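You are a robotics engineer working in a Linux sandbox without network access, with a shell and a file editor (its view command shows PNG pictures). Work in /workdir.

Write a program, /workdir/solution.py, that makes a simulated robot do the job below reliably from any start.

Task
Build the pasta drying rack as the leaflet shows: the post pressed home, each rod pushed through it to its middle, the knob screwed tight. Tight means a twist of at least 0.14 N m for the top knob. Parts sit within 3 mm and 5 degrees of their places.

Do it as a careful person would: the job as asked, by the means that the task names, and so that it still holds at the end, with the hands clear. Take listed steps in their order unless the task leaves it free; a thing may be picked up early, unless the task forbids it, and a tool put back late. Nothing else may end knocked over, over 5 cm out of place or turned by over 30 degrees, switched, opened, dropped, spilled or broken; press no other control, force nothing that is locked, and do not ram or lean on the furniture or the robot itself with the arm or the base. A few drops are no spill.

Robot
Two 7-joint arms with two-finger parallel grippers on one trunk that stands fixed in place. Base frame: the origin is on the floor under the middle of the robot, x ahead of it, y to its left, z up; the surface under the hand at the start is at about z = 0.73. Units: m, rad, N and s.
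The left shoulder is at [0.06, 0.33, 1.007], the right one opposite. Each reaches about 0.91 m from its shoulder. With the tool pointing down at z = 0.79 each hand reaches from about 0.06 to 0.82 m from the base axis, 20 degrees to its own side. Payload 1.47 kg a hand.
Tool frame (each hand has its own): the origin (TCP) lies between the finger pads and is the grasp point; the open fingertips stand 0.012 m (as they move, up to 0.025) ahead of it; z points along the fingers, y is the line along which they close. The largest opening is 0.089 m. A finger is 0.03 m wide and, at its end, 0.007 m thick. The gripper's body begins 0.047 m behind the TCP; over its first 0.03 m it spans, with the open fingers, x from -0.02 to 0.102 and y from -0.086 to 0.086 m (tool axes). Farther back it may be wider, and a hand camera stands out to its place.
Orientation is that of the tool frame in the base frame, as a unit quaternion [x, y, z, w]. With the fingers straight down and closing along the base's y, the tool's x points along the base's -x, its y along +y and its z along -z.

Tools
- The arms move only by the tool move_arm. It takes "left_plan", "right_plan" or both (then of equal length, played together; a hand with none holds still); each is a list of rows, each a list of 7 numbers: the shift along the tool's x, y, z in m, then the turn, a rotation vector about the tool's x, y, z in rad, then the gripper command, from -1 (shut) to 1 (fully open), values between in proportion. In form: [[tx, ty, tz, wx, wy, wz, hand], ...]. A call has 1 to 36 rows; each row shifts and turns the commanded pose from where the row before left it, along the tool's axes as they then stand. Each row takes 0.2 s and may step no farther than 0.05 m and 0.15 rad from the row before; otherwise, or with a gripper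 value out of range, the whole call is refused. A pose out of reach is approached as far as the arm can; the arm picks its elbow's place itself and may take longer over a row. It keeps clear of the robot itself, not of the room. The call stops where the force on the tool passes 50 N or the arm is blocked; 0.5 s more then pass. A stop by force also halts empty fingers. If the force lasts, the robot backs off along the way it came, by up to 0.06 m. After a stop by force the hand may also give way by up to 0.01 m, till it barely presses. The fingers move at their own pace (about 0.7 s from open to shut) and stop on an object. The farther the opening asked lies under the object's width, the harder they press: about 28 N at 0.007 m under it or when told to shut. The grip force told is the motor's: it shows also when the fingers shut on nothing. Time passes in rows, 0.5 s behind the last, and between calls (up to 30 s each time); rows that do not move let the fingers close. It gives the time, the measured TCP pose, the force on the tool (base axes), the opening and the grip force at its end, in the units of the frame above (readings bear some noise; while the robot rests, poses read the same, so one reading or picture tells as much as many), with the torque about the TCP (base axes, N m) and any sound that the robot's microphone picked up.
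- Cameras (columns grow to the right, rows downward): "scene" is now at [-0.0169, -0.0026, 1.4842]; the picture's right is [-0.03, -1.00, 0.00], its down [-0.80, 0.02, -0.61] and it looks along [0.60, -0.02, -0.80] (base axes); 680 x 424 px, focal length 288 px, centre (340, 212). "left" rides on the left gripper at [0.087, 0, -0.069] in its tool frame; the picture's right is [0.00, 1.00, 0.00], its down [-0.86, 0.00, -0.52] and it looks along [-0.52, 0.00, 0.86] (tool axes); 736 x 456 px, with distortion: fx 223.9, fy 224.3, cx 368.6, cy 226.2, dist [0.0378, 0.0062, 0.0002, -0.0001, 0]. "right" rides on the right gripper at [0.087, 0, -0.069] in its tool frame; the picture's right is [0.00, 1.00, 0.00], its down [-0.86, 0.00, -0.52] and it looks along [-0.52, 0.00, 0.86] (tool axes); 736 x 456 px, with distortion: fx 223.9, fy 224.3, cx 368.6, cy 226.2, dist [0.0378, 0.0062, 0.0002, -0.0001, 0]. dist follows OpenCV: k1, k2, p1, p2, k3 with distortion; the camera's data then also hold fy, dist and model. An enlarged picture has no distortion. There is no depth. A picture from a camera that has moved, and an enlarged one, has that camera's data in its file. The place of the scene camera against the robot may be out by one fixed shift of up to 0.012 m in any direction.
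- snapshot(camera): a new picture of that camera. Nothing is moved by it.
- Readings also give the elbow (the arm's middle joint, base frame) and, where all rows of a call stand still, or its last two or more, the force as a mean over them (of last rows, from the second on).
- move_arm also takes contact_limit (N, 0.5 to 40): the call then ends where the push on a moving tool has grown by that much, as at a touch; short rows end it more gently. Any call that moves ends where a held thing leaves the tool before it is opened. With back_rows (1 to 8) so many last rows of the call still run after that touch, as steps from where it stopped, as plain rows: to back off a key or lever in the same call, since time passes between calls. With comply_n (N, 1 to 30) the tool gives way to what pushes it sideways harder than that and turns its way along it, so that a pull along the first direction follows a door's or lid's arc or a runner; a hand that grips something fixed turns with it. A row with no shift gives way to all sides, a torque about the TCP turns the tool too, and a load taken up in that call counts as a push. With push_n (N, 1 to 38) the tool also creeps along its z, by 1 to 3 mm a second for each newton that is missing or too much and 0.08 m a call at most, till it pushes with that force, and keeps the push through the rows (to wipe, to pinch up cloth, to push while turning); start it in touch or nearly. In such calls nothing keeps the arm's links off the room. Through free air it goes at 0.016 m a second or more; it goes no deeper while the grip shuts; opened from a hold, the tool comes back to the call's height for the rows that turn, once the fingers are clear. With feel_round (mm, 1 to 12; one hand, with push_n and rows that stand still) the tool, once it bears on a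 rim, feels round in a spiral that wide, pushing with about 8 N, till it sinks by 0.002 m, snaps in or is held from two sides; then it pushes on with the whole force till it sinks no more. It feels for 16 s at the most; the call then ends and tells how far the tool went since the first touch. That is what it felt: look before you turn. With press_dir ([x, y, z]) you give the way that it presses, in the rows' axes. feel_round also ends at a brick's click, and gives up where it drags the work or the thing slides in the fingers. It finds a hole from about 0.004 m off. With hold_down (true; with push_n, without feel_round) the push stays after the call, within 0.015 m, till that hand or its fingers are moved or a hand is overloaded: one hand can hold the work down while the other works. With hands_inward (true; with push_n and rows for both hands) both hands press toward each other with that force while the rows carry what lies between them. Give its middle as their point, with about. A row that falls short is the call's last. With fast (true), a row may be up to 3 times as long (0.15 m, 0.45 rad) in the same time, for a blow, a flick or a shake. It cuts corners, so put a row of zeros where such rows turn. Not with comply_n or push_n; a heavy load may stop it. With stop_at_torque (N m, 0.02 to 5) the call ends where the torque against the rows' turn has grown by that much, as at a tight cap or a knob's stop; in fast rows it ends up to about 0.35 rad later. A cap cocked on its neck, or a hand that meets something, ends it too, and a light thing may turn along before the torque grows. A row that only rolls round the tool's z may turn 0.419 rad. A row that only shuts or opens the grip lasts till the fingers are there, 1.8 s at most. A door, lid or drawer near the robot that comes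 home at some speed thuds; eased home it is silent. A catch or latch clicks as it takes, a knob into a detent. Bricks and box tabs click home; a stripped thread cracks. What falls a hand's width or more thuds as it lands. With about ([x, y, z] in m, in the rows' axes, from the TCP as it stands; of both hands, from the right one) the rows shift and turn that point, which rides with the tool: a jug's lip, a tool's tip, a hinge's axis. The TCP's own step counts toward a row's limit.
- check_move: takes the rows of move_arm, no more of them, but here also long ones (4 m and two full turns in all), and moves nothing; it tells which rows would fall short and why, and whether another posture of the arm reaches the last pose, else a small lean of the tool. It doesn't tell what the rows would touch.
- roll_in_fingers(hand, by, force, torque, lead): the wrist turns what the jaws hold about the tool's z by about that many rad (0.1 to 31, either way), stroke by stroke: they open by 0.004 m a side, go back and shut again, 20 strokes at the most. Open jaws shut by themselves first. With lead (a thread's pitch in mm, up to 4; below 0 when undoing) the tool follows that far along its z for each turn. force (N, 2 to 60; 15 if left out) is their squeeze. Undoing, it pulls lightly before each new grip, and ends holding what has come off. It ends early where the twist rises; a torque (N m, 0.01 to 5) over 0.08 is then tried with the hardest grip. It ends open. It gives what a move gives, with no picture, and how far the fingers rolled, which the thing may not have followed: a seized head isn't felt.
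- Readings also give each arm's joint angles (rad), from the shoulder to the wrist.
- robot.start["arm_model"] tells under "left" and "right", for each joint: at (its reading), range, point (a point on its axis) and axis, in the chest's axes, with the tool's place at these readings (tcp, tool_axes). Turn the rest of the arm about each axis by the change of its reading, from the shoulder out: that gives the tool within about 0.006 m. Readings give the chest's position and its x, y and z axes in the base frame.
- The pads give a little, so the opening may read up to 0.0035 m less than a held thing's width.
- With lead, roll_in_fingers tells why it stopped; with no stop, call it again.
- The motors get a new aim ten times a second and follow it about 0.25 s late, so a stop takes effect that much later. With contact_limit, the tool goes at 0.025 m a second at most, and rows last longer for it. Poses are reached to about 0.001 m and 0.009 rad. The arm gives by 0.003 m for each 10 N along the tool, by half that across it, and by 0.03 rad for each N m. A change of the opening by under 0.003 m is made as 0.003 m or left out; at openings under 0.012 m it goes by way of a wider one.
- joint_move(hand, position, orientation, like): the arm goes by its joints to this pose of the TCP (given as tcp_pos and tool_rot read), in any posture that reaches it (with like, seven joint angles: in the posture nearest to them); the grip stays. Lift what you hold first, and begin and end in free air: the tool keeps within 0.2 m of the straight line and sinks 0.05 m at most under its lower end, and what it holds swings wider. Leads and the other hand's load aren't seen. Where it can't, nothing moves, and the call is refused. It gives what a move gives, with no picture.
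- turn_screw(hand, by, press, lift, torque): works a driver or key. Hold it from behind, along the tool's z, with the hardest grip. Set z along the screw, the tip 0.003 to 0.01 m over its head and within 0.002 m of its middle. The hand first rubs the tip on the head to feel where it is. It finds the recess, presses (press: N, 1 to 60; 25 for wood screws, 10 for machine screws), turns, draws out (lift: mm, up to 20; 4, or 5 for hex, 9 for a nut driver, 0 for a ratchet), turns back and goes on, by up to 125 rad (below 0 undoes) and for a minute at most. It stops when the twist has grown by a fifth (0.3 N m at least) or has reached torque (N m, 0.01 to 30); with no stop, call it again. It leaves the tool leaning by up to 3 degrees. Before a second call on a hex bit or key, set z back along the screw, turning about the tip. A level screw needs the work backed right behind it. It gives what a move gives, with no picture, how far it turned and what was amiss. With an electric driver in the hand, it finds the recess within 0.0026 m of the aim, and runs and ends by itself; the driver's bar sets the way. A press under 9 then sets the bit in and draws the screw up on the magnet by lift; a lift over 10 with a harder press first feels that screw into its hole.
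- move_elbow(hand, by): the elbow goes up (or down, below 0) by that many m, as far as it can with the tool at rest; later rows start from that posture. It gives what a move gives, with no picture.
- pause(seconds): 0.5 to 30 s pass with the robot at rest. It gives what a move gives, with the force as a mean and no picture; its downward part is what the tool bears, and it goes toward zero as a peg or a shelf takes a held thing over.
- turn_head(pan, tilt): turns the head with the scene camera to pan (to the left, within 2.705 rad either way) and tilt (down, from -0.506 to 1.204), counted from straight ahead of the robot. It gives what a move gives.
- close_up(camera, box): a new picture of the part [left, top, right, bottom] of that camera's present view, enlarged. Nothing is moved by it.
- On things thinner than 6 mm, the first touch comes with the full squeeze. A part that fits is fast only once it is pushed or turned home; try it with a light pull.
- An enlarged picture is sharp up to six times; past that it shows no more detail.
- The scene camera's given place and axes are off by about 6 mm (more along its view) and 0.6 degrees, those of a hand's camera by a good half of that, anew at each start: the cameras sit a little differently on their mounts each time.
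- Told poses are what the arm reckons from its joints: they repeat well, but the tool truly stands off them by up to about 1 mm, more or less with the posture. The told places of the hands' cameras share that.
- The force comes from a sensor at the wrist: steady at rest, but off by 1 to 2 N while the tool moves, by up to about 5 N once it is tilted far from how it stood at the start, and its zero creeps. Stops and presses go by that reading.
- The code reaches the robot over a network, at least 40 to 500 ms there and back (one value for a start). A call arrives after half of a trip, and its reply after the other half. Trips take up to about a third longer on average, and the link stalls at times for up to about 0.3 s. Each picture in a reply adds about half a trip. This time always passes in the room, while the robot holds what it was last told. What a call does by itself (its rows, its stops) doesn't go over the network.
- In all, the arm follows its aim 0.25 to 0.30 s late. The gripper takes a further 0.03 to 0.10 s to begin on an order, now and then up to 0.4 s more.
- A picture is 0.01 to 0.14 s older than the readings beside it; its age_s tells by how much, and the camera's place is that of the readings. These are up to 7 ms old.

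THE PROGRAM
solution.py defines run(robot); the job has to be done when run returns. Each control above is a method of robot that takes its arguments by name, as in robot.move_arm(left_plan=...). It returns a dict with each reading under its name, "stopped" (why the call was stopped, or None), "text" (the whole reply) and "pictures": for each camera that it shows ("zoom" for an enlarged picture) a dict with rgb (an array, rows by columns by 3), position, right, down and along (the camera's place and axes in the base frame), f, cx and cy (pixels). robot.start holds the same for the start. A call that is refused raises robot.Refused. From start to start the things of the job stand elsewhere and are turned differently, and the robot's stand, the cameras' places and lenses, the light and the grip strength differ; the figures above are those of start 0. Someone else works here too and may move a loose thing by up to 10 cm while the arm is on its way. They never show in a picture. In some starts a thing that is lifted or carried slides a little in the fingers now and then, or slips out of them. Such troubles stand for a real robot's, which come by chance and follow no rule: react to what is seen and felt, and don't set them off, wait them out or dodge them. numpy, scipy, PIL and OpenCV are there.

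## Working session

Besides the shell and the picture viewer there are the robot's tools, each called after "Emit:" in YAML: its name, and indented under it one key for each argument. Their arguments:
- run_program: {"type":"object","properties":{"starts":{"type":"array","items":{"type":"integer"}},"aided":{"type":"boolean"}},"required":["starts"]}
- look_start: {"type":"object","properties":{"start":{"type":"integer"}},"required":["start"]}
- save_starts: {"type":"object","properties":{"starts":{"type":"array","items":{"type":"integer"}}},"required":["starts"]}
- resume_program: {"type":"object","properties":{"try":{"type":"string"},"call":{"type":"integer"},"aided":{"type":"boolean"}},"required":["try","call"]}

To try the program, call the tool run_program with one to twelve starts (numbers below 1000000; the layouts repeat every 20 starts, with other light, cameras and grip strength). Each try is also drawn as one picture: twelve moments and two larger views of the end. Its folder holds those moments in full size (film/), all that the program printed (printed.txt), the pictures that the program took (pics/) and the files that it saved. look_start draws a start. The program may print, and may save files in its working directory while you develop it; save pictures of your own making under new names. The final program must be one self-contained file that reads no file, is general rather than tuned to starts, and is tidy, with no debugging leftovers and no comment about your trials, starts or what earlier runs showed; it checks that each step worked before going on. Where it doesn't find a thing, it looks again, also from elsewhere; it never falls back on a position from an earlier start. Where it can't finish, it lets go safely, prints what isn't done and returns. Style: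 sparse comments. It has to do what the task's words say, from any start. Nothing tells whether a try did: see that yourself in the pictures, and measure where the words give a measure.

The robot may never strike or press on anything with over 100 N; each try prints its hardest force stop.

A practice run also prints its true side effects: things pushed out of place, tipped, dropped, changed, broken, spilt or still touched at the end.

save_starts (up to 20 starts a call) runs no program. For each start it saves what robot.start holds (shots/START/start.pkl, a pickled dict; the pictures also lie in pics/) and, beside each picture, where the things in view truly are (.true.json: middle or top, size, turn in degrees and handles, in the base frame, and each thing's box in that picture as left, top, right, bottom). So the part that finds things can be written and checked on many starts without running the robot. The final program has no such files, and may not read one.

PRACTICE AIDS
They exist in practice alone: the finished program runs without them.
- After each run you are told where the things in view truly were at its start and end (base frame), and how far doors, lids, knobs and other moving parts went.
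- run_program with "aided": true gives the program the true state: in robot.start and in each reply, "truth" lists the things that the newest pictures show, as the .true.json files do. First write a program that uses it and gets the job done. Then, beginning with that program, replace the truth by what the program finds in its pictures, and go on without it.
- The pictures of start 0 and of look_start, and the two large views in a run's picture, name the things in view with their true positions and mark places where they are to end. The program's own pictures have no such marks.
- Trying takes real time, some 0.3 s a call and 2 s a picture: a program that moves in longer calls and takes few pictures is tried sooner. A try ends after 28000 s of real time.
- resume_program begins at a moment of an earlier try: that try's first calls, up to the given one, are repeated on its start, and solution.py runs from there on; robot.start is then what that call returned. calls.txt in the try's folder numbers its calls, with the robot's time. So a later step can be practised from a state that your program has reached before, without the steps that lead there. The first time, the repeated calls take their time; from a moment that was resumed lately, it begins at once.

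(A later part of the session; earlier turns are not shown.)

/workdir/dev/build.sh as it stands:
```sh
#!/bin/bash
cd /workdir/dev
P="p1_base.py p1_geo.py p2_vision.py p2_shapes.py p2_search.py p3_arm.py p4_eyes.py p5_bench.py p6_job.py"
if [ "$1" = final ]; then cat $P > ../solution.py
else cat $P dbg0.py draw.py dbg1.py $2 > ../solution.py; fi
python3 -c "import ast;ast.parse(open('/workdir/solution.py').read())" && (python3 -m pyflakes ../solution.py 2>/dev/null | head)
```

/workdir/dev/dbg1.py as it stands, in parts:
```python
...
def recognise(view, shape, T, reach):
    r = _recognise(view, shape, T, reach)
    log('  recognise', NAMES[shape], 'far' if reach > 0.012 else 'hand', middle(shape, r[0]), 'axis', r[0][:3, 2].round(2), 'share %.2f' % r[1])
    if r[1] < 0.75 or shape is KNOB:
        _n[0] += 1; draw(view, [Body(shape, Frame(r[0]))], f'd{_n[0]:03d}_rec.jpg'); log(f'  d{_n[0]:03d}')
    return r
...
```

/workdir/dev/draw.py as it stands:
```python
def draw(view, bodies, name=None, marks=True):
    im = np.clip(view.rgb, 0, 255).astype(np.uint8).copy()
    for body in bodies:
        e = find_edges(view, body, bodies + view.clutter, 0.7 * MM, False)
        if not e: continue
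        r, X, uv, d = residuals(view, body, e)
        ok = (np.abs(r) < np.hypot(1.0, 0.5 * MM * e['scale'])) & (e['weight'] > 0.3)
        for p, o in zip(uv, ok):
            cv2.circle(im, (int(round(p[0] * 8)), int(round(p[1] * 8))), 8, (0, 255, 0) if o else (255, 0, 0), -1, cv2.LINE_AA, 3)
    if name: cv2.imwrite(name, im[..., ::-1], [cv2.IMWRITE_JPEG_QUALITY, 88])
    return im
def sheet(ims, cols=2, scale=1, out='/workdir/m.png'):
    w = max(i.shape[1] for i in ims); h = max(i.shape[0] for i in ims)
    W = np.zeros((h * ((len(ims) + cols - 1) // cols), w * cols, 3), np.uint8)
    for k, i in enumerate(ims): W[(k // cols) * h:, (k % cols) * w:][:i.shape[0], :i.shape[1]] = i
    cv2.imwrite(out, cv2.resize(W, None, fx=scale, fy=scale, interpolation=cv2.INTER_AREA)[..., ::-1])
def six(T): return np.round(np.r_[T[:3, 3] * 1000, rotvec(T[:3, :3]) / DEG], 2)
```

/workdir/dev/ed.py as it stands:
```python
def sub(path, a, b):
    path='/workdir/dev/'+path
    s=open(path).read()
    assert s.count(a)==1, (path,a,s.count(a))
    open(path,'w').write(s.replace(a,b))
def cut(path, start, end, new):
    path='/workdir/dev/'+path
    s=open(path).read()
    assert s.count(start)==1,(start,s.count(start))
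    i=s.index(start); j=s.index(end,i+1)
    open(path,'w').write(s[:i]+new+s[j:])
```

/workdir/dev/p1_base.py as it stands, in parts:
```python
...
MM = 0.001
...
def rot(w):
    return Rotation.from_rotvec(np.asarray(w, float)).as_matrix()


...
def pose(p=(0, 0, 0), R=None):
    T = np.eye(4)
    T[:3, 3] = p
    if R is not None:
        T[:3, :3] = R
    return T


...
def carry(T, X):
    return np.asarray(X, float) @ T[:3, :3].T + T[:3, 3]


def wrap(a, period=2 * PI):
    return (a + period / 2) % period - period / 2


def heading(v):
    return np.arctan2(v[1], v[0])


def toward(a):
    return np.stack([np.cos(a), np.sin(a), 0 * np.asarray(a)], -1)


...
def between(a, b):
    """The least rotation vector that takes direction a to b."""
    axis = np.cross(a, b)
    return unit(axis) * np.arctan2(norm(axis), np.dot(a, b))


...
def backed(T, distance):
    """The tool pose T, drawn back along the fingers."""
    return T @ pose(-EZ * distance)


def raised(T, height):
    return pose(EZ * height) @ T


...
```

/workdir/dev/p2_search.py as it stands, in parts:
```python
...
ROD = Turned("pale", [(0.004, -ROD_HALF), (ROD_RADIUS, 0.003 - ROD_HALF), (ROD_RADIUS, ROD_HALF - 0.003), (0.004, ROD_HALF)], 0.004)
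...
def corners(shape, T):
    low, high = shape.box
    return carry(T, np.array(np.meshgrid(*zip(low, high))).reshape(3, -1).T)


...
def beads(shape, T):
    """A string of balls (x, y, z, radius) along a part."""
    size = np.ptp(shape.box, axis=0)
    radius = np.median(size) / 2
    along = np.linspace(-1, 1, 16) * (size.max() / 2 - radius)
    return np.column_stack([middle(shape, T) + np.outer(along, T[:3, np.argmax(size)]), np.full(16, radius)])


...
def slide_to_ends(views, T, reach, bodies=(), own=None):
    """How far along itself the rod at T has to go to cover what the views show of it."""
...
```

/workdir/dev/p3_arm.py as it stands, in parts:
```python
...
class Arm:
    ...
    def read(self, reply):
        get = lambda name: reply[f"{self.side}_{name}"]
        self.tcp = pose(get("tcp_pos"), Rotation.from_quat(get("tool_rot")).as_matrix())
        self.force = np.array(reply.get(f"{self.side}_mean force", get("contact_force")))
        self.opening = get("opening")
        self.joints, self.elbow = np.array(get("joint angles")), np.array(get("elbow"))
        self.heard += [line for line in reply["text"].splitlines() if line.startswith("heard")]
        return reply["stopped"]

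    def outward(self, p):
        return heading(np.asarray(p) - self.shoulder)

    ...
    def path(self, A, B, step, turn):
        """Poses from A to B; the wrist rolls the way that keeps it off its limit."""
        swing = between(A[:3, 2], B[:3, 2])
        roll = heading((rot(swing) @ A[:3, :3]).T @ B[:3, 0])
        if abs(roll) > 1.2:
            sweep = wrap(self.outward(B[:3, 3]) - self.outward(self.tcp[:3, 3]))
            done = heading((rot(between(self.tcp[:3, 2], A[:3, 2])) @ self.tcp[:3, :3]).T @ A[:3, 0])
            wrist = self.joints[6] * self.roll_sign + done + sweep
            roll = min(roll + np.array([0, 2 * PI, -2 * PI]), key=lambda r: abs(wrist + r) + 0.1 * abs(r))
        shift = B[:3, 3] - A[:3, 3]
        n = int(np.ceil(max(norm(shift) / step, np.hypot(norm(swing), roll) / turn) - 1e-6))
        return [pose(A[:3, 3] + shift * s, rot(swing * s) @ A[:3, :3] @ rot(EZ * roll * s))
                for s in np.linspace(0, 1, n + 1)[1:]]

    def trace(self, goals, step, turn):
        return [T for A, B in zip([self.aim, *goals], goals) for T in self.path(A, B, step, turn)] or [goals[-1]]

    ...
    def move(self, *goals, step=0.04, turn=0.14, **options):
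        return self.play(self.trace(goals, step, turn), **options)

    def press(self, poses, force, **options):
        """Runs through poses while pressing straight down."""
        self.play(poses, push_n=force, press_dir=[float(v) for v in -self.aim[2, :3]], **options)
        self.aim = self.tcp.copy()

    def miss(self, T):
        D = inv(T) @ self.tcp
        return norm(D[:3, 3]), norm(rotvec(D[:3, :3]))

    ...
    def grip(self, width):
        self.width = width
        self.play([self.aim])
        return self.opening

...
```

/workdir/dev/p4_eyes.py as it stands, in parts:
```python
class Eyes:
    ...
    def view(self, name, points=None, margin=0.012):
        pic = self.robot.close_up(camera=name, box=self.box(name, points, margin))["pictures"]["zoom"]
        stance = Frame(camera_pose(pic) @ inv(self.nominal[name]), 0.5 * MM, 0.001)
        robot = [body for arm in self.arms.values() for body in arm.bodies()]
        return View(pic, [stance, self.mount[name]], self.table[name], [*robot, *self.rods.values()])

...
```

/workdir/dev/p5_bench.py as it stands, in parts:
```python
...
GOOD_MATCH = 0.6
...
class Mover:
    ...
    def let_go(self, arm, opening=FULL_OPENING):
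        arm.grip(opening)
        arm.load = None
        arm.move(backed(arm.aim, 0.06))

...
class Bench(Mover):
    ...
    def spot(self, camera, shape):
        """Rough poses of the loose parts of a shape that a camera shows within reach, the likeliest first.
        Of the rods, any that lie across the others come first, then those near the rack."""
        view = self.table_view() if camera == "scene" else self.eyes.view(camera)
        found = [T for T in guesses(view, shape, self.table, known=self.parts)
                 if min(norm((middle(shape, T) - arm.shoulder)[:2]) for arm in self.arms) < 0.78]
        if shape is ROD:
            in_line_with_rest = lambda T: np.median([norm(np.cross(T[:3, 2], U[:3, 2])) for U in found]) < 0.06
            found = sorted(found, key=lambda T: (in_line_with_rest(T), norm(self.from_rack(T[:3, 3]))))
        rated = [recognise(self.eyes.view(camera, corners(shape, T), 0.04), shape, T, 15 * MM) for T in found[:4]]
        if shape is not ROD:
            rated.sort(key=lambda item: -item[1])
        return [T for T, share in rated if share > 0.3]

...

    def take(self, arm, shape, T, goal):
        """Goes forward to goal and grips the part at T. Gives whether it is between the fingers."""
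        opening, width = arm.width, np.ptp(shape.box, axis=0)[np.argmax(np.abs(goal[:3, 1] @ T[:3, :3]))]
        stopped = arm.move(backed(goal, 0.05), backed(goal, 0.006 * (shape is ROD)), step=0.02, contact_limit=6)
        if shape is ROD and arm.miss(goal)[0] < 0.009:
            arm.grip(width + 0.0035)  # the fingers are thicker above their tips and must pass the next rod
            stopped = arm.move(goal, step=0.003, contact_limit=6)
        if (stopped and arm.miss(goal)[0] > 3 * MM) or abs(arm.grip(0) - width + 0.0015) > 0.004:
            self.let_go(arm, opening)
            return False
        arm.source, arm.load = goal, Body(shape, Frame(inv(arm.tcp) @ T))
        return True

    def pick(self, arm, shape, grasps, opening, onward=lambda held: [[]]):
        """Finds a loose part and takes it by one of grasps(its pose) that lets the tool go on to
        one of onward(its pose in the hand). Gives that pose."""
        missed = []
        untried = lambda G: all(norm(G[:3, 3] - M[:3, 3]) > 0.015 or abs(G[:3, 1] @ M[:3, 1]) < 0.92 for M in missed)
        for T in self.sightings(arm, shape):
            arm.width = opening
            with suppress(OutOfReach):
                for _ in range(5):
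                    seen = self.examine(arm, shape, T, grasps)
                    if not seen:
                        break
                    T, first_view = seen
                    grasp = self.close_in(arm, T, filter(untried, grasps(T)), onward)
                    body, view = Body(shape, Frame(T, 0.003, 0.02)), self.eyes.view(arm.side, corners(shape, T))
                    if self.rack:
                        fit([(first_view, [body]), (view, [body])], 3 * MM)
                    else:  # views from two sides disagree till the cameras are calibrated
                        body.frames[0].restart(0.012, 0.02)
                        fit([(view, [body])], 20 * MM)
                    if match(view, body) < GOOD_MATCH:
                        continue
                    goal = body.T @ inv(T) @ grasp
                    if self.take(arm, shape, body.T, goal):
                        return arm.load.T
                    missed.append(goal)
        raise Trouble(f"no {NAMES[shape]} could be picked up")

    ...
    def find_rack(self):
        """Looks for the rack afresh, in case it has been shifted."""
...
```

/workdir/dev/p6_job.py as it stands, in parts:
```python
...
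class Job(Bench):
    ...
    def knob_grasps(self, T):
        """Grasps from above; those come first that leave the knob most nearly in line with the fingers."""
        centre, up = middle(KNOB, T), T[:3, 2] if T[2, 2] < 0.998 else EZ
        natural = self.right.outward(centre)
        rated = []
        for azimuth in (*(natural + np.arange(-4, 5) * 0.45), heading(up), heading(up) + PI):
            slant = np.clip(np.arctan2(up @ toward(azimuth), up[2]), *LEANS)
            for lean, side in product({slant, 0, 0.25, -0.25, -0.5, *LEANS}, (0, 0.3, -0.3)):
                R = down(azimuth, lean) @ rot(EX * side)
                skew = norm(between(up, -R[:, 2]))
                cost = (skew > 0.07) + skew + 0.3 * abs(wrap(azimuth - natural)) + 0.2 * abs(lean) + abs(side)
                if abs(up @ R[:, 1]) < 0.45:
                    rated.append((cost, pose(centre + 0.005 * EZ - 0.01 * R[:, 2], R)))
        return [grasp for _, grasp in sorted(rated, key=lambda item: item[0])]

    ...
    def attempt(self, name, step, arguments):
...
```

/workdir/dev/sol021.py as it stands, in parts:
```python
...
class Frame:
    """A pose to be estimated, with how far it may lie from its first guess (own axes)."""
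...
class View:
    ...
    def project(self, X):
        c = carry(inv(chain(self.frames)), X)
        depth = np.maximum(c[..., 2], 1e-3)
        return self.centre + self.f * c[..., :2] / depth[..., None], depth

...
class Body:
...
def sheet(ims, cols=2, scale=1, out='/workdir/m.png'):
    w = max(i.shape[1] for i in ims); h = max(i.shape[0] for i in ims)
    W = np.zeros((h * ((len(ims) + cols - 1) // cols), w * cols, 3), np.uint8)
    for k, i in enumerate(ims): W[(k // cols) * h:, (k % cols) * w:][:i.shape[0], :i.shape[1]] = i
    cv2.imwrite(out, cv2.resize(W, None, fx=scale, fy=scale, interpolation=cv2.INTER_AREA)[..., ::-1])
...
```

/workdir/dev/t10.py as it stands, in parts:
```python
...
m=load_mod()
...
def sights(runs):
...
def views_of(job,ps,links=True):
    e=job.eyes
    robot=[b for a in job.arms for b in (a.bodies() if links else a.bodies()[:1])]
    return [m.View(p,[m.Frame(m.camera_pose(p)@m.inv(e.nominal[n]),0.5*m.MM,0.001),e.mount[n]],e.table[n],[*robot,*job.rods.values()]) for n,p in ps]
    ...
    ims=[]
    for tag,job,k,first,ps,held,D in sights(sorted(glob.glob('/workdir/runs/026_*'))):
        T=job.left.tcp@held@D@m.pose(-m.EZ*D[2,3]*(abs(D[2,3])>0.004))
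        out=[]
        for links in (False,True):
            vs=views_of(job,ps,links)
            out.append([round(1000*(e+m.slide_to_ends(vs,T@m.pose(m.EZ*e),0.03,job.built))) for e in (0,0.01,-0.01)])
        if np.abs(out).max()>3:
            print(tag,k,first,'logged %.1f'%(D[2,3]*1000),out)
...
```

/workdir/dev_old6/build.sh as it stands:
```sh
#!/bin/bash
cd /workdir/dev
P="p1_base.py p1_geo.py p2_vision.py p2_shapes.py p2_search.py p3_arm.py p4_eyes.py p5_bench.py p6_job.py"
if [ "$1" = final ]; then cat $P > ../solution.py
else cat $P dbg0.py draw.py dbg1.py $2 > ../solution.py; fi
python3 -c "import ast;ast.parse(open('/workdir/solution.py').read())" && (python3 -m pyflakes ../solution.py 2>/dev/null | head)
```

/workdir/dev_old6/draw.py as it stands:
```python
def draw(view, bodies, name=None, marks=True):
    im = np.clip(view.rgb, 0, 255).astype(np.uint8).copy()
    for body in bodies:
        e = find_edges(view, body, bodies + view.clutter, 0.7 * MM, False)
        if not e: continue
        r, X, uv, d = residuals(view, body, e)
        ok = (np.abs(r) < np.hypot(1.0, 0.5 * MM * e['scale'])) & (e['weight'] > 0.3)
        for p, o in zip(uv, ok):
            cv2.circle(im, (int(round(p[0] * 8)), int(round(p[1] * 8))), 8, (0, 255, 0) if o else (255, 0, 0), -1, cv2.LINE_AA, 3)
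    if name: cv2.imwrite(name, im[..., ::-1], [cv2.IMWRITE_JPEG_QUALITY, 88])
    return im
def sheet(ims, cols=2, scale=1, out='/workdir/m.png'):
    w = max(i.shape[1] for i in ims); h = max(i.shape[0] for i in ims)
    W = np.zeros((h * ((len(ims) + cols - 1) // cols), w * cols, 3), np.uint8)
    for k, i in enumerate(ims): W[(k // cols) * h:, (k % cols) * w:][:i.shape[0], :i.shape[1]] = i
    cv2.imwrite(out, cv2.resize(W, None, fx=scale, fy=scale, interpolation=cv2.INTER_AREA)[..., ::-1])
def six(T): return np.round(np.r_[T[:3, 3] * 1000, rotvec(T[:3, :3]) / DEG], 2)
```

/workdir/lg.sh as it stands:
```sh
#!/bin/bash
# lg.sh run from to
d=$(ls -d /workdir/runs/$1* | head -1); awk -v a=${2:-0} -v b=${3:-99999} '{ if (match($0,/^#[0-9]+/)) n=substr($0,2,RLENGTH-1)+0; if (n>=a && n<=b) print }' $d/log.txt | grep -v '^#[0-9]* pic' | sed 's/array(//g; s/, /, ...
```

View /workdir/m.png

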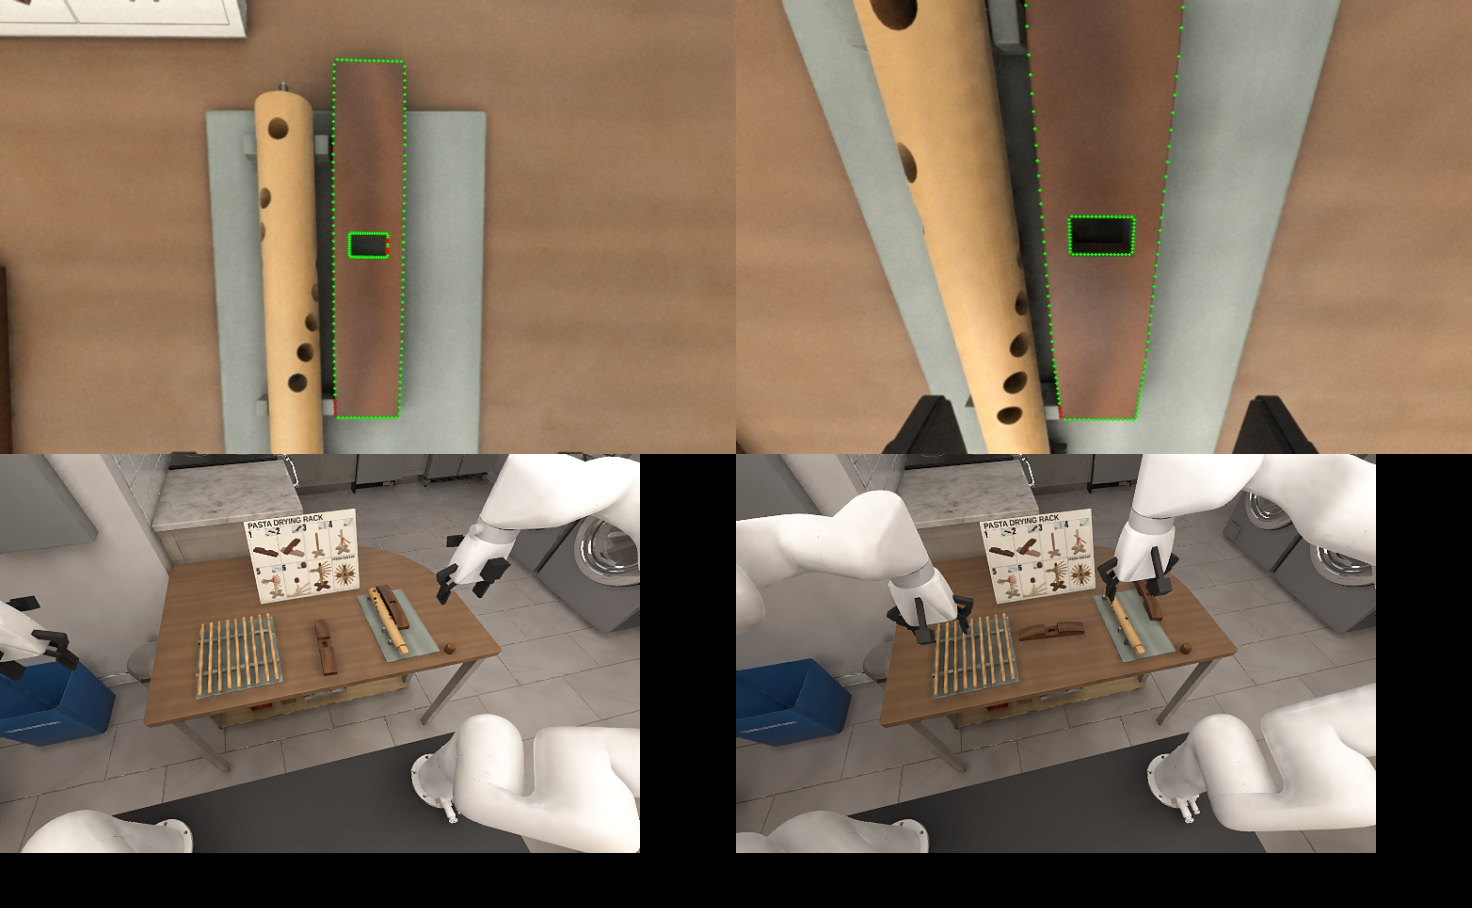

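```bash
cd /workdir && python3 - <<'E'
import sys; sys.path.insert(0,'dev')
from ed import *
sub('p3_arm.py','''            sweep = wrap(self.outward(B[:3, 3]) - self.outward(self.tcp[:3, 3]))
            done = heading((rot(between(self.tcp[:3, 2], A[:3, 2])) @ self.tcp[:3, :3]).T @ A[:3, 0])
            wrist = self.joints[6] * self.roll_sign + done + sweep
''','''            sweeps = wrap(np.diff([self.outward(T[:3, 3]) for T in (self.tcp, A, B)]))
            done = heading((rot(between(self.tcp[:3, 2], A[:3, 2])) @ self.tcp[:3, :3]).T @ A[:3, 0])
            wrist = wrap(self.joints[6] * self.roll_sign + done + sweeps[0]) + sweeps[1]
''')
sub('p3_arm.py','''        self.opening = get("opening")
''','''        self.torque, self.opening = np.array(get("wrist_torque")), get("opening")
''')
sub('p5_bench.py','''        rated = [recognise(self.eyes.view(camera, corners(shape, T), 0.04), shape, T, 15 * MM) for T in found[:4]]
        if shape is not ROD:
            rated.sort(key=lambda item: -item[1])
        return''','''        rated = []
        for T in found:
            if sum(share > GOOD_MATCH for _, share in rated) < 3:
                rated.append(recognise(self.eyes.view(camera, corners(shape, T), 0.04), shape, T, 15 * MM))
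        rated.sort(key=lambda item: -min(item[1], GOOD_MATCH if shape is ROD else 1))
        return''')
cut('p5_bench.py','    def take(self, arm','    def pick(self, arm','''    def draw_aside(self, arm, force, torque):
        """Draws a part away from what one finger has met beside it; force and torque are the readings in free air."""
        arm.press([arm.aim] * 4, 8)
        across, along = arm.tcp[:3, 1], arm.tcp[:3, 0]
        away = toward(heading(across)) * np.sign((arm.torque - torque) @ along + 0.04 * (arm.force - force) @ across)
        arm.move(raised(arm.aim, 0.002))
        arm.grip(0)
        arm.press([arm.aim] * 5 + arm.trace([pose(0.035 * away) @ arm.aim], 0.0025, 0.1), 8)

    def take(self, arm, shape, T, goal):
        """Goes forward to goal and grips the part at T. Gives whether it is between the fingers."""
        opening, width = arm.width, np.ptp(shape.box, axis=0)[np.argmax(np.abs(goal[:3, 1] @ T[:3, :3]))]
        stopped = arm.move(backed(goal, 0.05), backed(goal, 0.006 * (shape is ROD)), step=0.02, contact_limit=6)
        if stopped:
            arm.move(backed(arm.aim, 0.015))
        if stopped or shape is ROD:
            arm.grip(width + 0.0035)  # the fingers are thicker above their tips and must pass what lies beside
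            unloaded = arm.force, arm.torque
            stopped = arm.move(goal, step=0.003, contact_limit=6)
        if not stopped or arm.miss(goal)[0] < 3 * MM:
            if abs(arm.grip(0) - width + 0.0015) < 0.004:
                arm.source, arm.load = goal, Body(shape, Frame(inv(arm.tcp) @ T))
                return True
        elif arm.miss(goal)[0] < 0.025 and np.min(beads(shape, T) @ [0, 0, 1, -1]) < self.table + 0.012:
            self.draw_aside(arm, *unloaded)
        self.let_go(arm, opening)
        return False

''')
E
cat > dev/x6.py <<'E'
def exp(job):
    r = job.robot
    for a in job.arms:
        a.read(r.start); a.aim = a.tcp.copy()
    steps = list(job.steps())
    job.find_rack()
    for s in steps[1:2]: job.attempt(*s)
    r.snapshot(camera='scene')
RESUME = ('027_start104', 1, 91, exp)
E
dev/build.sh dev x6.py
```

```text
(no output)
```

Emit:
resume_program:
  try: "027_start104"
  call: 91

```text
start 104: the program ran to its end; ended at 185 s after 51 calls; force stops 0; side effects: none; picture: runs/028_start104/film.png
truly, at the start (base frame, m): lower rack foot middle [0.623, -0.139, 0.745], turned -95.0 degrees; notched cross foot middle [0.702, -0.554, 0.752], turned 82.0 degrees; drying rod middle [0.59, 0.264, 0.754], turned 0.0 degrees; drying rod middle [0.59, 0.234, 0.754], turned 0.0 degrees; drying rod middle [0.59, 0.204, 0.754], turned 0.0 degrees; drying rod middle [0.59, 0.174, 0.754], turned 0.0 degrees; drying rod middle [0.59, 0.144, 0.754], turned 0.0 degrees; drying rod middle [0.59, 0.114, 0.754], turned 0.0 degrees; drying rod middle [0.59, 0.086, 0.754], turned 0.0 degrees; drying rod middle [0.59, 0.054, 0.754], turned 0.0 degrees; drying rod middle [0.59, 0.024, 0.754], turned 0.0 degrees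; drilled post middle [0.608, -0.407, 0.762], turned -90.0 degrees; top knob middle [0.433, -0.576, 0.745], turned -77.0 degrees; rod board middle [0.59, 0.145, 0.741], turned -90.0 degrees; post board middle [0.605, -0.445, 0.744], turned -90.0 degrees
truly, at the end (base frame, m): lower rack foot middle [0.55, -0.157, 0.745], turned 175.0 degrees; notched cross foot middle [0.551, -0.157, 0.745], turned 175.0 degrees; drying rod middle [0.59, 0.264, 0.754], turned 0.0 degrees; drying rod middle [0.59, 0.234, 0.754], turned 0.0 degrees; drying rod middle [0.59, 0.204, 0.754], turned 0.0 degrees; drying rod middle [0.59, 0.174, 0.754], turned 0.0 degrees; drying rod middle [0.59, 0.144, 0.754], turned 0.0 degrees; drying rod middle [0.59, 0.114, 0.754], turned 0.0 degrees; drying rod middle [0.59, 0.086, 0.754], turned 0.0 degrees; drying rod middle [0.59, 0.054, 0.754], turned 0.0 degrees; drying rod middle [0.59, 0.024, 0.754], turned 0.0 degrees; drilled post middle [0.608, -0.406, 0.762], turned -90.0 degrees; top knob middle [0.433, -0.576, 0.745], turned -77.0 degrees; post board middle [0.605, -0.445, 0.744], turned -90.0 degrees; rod board middle [0.59, 0.145, 0.741], turned -90.0 degrees; pasta rack leaflet middle [0.92, -0.165, 0.863], turned -90.0 degrees
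```

```bash
cd /workdir && ./lg.sh 028_start104 0 999 260 | head -70; cat runs/028_start104/printed.txt
```

```text
 find rack [ 550.47 -158.3 730.13 0.02 -0.04 -4.45]
 d001 rack [[0.88]]
== step 1 fit the cross foot after call 92 cpu 1 wall 96
 recognise cross foot far [ 0.68 -0.4628 0.753 ] axis [-0. 0.01 1. ] share 0.86
 recognise cross foot far [ 0.68 -0.4627 0.7531] axis [-0. 0.01 1. ] share 0.85
#97 check ok 2
#98 t=127.0 R n=7 p=[0.5786,-0.4591,0.9305] F=[-0.9,0.5,0.1] T=[-0.07,-0.11,-0.04] op=0.0888/0.1 q=[1.4,-0.7,-1.6,2.2,-1.0,0.7,0.4] ey=-0.53 
#99 t=128.0 R n=2 p=[0.581,-0.4573,0.9314] F=[-0.6,0.5,-0.2] T=[-0.06,-0.1,-0.02] op=0.0888/0.0 q=[1.4,-0.7,-1.6,2.2,-1.0,0.7,0.4] ey=-0.52 
 recognise cross foot hand [ 0.676 -0.4591 0.7527] axis [ 0. -0.01 1. ] share 0.94
 examine cross foot ([ 676.02,-458.91, 737.68, 0.04, -0.99, 179.03]),[ 0.676 ,-0.4591, 0.7527]))
#102 check ok 2
#103 t=131.1 R n=5 p=[0.6321,-0.4587,0.8343] F=[0.2,-0.3,0.0] T=[0.04,0.01,-0.01] op=0.0888/0.1 q=[2.1,-0.9,-2.0,1.7,-0.9,1.2,0.3] ey=-0.52 
#105 t=134.1 R n=4 contact_limit=6 p=[0.6326,-0.4589,0.7917] F=[-0.5,0.1,1.0] T=[-0.02,0.01,0.03] op=0.0888/0.6 q=[2.1,-1.0,-2.1,1.7,-1.0,1.1,0.3] ey=-0.53 ['stopped in row 4 (right hand): touch']
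#106 t=134.9 R n=1 p=[0.6321,-0.4599,0.8054] F=[0.0,0.1,-0.3] T=[-0.03,0.0,0.0] op=0.0888/0.1 q=[2.1,-1.0,-2.0,1.7,-0.9,1.1,0.3] ey=-0.53 
#107 t=136.1 R n=1 p=[0.6323,-0.4592,0.8059] F=[-0.11,0.15,-0.25] T=[-0.02,-0.02,-0.01] op=0.0497/0.1 q=[2.1,-1.0,-2.0,1.7,-0.9,1.1,0.3] ey=-0.53 
#108 t=138.5 R n=14 contact_limit=6 p=[0.632,-0.4597,0.7876] F=[-0.3,-1.0,1.8] T=[0.07,-0.02,0.01] op=0.0497/0.0 q=[2.1,-1.0,-2.1,1.7,-1.0,1.1,0.3] ey=-0.53 ['stopped in row 9 (right hand): touch']
#109 t=139.8 R n=4 push_n=8 press_dir=[-0. 0.01 1. ] p=[0.6319,-0.4594,0.7869] F=[-2.2,-1.6,6.37] T=[0.26,0.01,0.08] op=0.0499/0.4 q=[2.1,-1.0,-2.1,1.7,-1.0,1.1,0.3] ey=-0.53 
#110 t=140.7 R n=1 p=[0.632,-0.4597,0.7873] F=[-1.9,-1.5,4.8] T=[0.13,0.03,0.07] op=0.0497/0.1 q=[2.1,-1.0,-2.1,1.7,-1.0,1.1,0.3] ey=-0.53 
#111 t=142.2 R n=1 p=[0.6318,-0.4592,0.7861] F=[-0.75,-0.4,3.25] T=[-0.05,0.24,0.02] op=0.046/27.9 q=[2.1,-1.0,-2.1,1.7,-1.0,1.1,0.4] ey=-0.53 
#112 t=146.6 R n=19 push_n=8 press_dir=[-0.01 0.01 1. ] p=[0.6327,-0.4883,0.7855] F=[-0.8,5.7,8.5] T=[0.2,0.14,-0.01] op=0.046/27.3 q=[2.1,-1.0,-2.1,1.6,-1.0,1.1,0.3] ey=-0.54 
#113 t=149.1 R n=1 p=[0.6323,-0.4885,0.7853] F=[-0.02,0.26,0.12] T=[-0.05,-0.01,0.0] op=0.0883/0.1 q=[2.1,-1.0,-2.1,1.6,-1.0,1.1,0.3] ey=-0.54 
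#114 t=150.1 R n=2 p=[0.6311,-0.4947,0.841] F=[0.1,-0.2,-0.3] T=[0.02,0.01,-0.01] op=0.0883/0.1 q=[2.0,-0.9,-2.0,1.6,-0.9,1.2,0.3] ey=-0.53 
 take False [ 631.24 -458.58 765.01 -179.55 1.55 -0.02]
 d002 bad_take [[0.95],[0.94]]
#115 check ok 1
#116 t=151.6 R n=4 p=[0.5774,-0.4585,0.9269] F=[0.1,0.2,0.0] T=[-0.03,-0.01,-0.02] op=0.0883/0.1 q=[1.4,-0.7,-1.6,2.2,-1.0,0.7,0.4] ey=-0.52 
#117 t=152.6 R n=2 p=[0.5792,-0.454,0.9334] F=[-0.1,0.2,-0.6] T=[-0.03,-0.06,-0.01] op=0.0883/0.1 q=[1.4,-0.7,-1.6,2.2,-1.0,0.7,0.4] ey=-0.52 
 recognise cross foot hand [ 0.6769 -0.4883 0.7528] axis [0. 0.01 1. ] share 0.96
 examine cross foot ([ 676.9 ,-488.4 , 737.75, -0.51, 0.13, -0.5 ]),[ 0.6769,-0.4883, 0.7528]))
#120 check ok 2
#121 t=155.9 R n=5 p=[0.6335,-0.4869,0.8354] F=[0.1,0.1,-0.3] T=[-0.02,0.0,0.0] op=0.0883/0.1 q=[2.1,-0.9,-2.0,1.6,-0.9,1.2,0.2] ey=-0.53 
#123 t=159.5 R n=4 contact_limit=6 p=[0.6328,-0.4872,0.7654] F=[0.0,0.3,0.0] T=[-0.04,-0.01,0.0] op=0.0883/0.1 q=[2.1,-1.0,-2.1,1.6,-1.0,1.1,0.3] ey=-0.54 
#124 t=161.2 R n=1 p=[0.6326,-0.4874,0.7657] F=[0.15,0.14,0.33] T=[0.02,0.22,0.0] op=0.046/27.6 q=[2.1,-1.0,-2.1,1.6,-1.0,1.1,0.3] ey=-0.54 
 take True [ 632.06 -487.9 765.15 179.77 -0.76 0.02]
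 d003 take [[0.96],[0.96]]
 held [ 44.36 0.61 27.72 180. 0.22 0.34]
#125 check ok 7
#126 t=166.9 R n=25 p=[0.5465,-0.2029,0.8185] F=[0.3,0.1,-1.8] T=[-0.08,0.05,0.01] op=0.046/27.7 q=[2.2,-1.0,-1.8,2.0,-1.1,1.2,-0.6] ey=-0.49 
 in hand [ 0.13 0.25 0.7 0.01 0.34 -0.03]
 d004 inhand [[0.94]]
#128 t=169.1 R n=5 contact_limit=8 p=[0.5463,-0.2033,0.7933] F=[0.24,0.21,-1.73] T=[-0.11,0.04,0.01] op=0.046/28.0 q=[2.3,-1.0,-1.8,2.0,-1.1,1.1,-0.5] ey=-0.49 
#129 t=170.3 R n=3 contact_limit=8 p=[0.5464,-0.2033,0.7934] F=[0.12,0.24,-1.51] T=[-0.11,0.01,0.01] op=0.046/27.7 q=[2.3,-1.0,-1.8,2.0,-1.1,1.1,-0.5] ey=-0.49 
#130 t=171.5 R n=3 contact_limit=8 p=[0.5473,-0.2036,0.793] F=[0.21,0.35,-1.79] T=[-0.14,0.01,0.01] op=0.046/27.9 q=[2.3,-1.0,-1.8,2.0,-1.1,1.1,-0.5] ey=-0.49 
 trim [-0.64 0.59 -0.31 0.15 -0.01 -0.14]
 sight: held moved [-0.02 0.18 -0.11 -0.01 -0.03 0.15] rack [ 549.97 -158.33 729.83 0.08 -0.05 -4.59]
 d005 sight [[0.81,0.94],[0.91,0.81]]
#133 t=173.6 R n=4 contact_limit=8 p=[0.5466,-0.203,0.7756] F=[0.1,0.2,-1.88] T=[-0.11,0.02,0.01] op=0.046/28.3 q=[2.3,-1.0,-1.9,2.0,-1.2,1.1,-0.5] ey=-0.50 
#134 t=174.8 R n=3 contact_limit=8 p=[0.5467,-0.2031,0.7751] F=[-0.05,0.25,-2.0] T=[-0.11,-0.01,0.0] op=0.046/27.2 q=[2.3,-1.0,-1.9,2.0,-1.1,1.1,-0.5] ey=-0.49 
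 trim [-0.13 0.5 0.38 0.15 0.11 0.04]
 sight: held moved [-0.02 0.05 0.21 0.15 -0.04 -0.03] rack [ 549.94 -158.28 730.04 0.08 -0.07 -4.57]
 d006 sight [[0.84,0.94],[0.81,0.84]]
#137 t=176.5 R n=3 contact_limit=8 p=[0.5467,-0.2034,0.7745] F=[0.13,0.26,-2.11] T=[-0.12,0.04,0.0] op=0.046/28.0 q=[2.3,-1.0,-1.9,2.0,-1.2,1.1,-0.5] ey=-0.49 
 trim [-0.52 0.55 0.01 0.23 0.08 0.1 ]
#138 t=179.4 R n=10 contact_limit=5 p=[0.5466,-0.2021,0.757] F=[0.2,0.1,0.1] T=[0.01,0.05,-0.01] op=0.046/27.8 q=[2.3,-1.0,-1.9,2.0,-1.2,1.1,-0.5] ey=-0.49 ['stopped in row 10 (right hand): touch']
#139 t=182.0 R n=10 push_n=25 press_dir=[-0.01 -0. 1. ] p=[0.5473,-0.2012,0.7541] F=[-5.86,-3.49,19.59] T=[-0.22,0.33,0.03] op=0.046/27.7 q=[2.3,-1.1,-1.9,2.0,-1.2,1.1,-0.5] ey=-0.49 
 mate end [ 1.7 0.96 2.43 0.15 -0. 0.26]
#140 t=184.0 R n=1 p=[0.5473,-0.2013,0.7541] F=[-0.02,0.18,-0.23] T=[-0.06,-0.01,0.0] op=0.0888/0.2 q=[2.3,-1.1,-1.9,2.0,-1.2,1.1,-0.5] ey=-0.49 
#141 t=185.0 R n=2 p=[0.5461,-0.2029,0.8018] F=[0.2,0.0,-0.3] T=[-0.01,0.03,0.0] op=0.0888/0.0 q=[2.2,-1.0,-1.8,2.0,-1.1,1.1,-0.5] ey=-0.49 
== end cpu 9 wall 185
```

```bash
cd /workdir/dev && sed -i "s#runs/026_\*#runs/027_*#" t10.py && sed -i 's/for links in (False,True):/for links in (True,):/' t10.py && sed -i 's/        if np.abs(out).max()>3:/        if np.abs(out).max()>3 or abs(D[2,3])>0.004:/' t10.py && cd .. && dev/build.sh dev && cd dev && time python3 t10.py; ls -la /workdir/m.png /workdir/dev/*.png /workdir/dev/*.jpg 2>/dev/null | head; grep -n "def sheet" -A12 draw.py
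```

```text
7_start100#229 1 True logged 0.7 [[1, 10, 2]]
7_start100#329 3 False logged 0.3 [[9, 10, 9]]
7_start100#538 7 True logged -14.3 [[-13, -13, -13]]
7_start101#219 1 True logged -0.9 [[0, 11, 12]]
7_start101#275 2 False logged 14.0 [[0, 13, 13]]
7_start102#352 2 True logged 0.1 [[0, 8, 0]]
7_start103#280 2 False logged 0.2 [[1, 8, 2]]
7_start105#484 6 True logged -11.5 [[-11, -11, -11]]
7_start105#579 8 True logged -19.8 [[-20, -20, -20]]
7_start107#269 2 False logged 0.3 [[1, 10, 1]]
7_start107#315 3 True logged 1.0 [[-3, 11, 12]]
7_start107#520 7 True logged 0.9 [[-1, -1, -12]]
7_start109#227 1 False logged -0.1 [[0, 11, 12]]
7_start109#271 2 True logged -0.1 [[0, 10, -1]]
7_start109#365 4 True logged 0.6 [[-1, -2, -8]]
7_start109#412 5 True logged -0.4 [[-1, 10, -14]]
7_start109#509 7 True logged 0.1 [[-2, -2, -18]]
7_start109#560 8 True logged -0.3 [[-3, -4, -10]]
7_start110#233 1 False logged 0.3 [[0, 8, 7]]
7_start110#330 3 False logged 0.5 [[3, 10, 3]]
7_start111#277 2 False logged 0.2 [[0, 10, 3]]
-rw-r--r-- 1 agent agent   59671 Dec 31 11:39 /workdir/dev/d001_rods_0.jpg
-rw-r--r-- 1 agent agent   76029 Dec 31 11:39 /workdir/dev/d001_rods_1.jpg
-rw-r--r-- 1 agent agent   59681 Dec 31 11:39 /workdir/dev/d002_rods_0.jpg
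-rw-r--r-- 1 agent agent   76057 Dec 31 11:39 /workdir/dev/d002_rods_1.jpg
-rw-r--r-- 1 agent agent   59670 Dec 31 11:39 /workdir/dev/d003_rods_0.jpg
-rw-r--r-- 1 agent agent   75990 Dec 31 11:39 /workdir/dev/d003_rods_1.jpg
-rw-r--r-- 1 agent agent   59671 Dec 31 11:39 /workdir/dev/d004_rods_0.jpg
-rw-r--r-- 1 agent agent   75952 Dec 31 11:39 /workdir/dev/d004_rods_1.jpg
-rw-r--r-- 1 agent agent   59828 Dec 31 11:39 /workdir/dev/d005_rods_0.jpg
-rw-r--r-- 1 agent agent   77880 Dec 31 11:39 /workdir/dev/d005_rods_1.jpg
12:def sheet(ims, cols=2, scale=1, out='/workdir/m.png'):
13-    w = max(i.shape[1] for i in ims); h = max(i.shape[0] for i in ims)
14-    W = np.zeros((h * ((len(ims) + cols - 1) // cols), w * cols, 3), np.uint8)
15-    for k, i in enumerate(ims): W[(k // cols) * h:, (k % cols) * w:][:i.shape[0], :i.shape[1]] = i
16-    cv2.imwrite(out, cv2.resize(W, None, fx=scale, fy=scale, interpolation=cv2.INTER_AREA)[..., ::-1])
17-def six(T): return np.round(np.r_[T[:3, 3] * 1000, rotvec(T[:3, :3]) / DEG], 2)
real	0m30.145s
user	0m27.424s
sys	0m0.933s
```

```bash
cd /workdir/dev && cat > t17.py <<'E'
from t10 import *
want=['100#538','101#275','105#484','105#579']
ims=[]
for tag,job,k,first,ps,held,D in sights(sorted(glob.glob('/workdir/runs/027_start10[015]'))):
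    if tag[-7:] not in want: continue
    T=job.left.tcp@held@D@m.pose(-m.EZ*D[2,3])
    vs=views_of(job,ps)
    print(tag,[round(1000*m.slide_to_ends([v],T,0.03,job.built)) for v in vs])
    for v in vs:
        im=v.rgb.astype(np.uint8).copy()
        for s in (1,-1):
            for d in (-0.01,0,0.01):
                uv=v.project(m.carry(T,(s*m.ROD_HALF+d)*m.EZ)[None])[0][0]
                if np.all(np.abs(uv)<3000): cv2.circle(im,(int(uv[0]),int(uv[1])),2,(255,0,0) if d==0 else (0,0,255) if d>0 else (0,255,0),-1)
        cv2.putText(im,tag,(5,20),0,0.7,(255,0,0),2); ims.append(im)
m.sheet(ims,3,0.8)
E
python3 t17.py
```

```text
7_start100#538 [0, 0, -13]
7_start101#275 [0, 0, 0]
7_start105#484 [0, 0, -11]
7_start105#579 [0, 0, -20]
```

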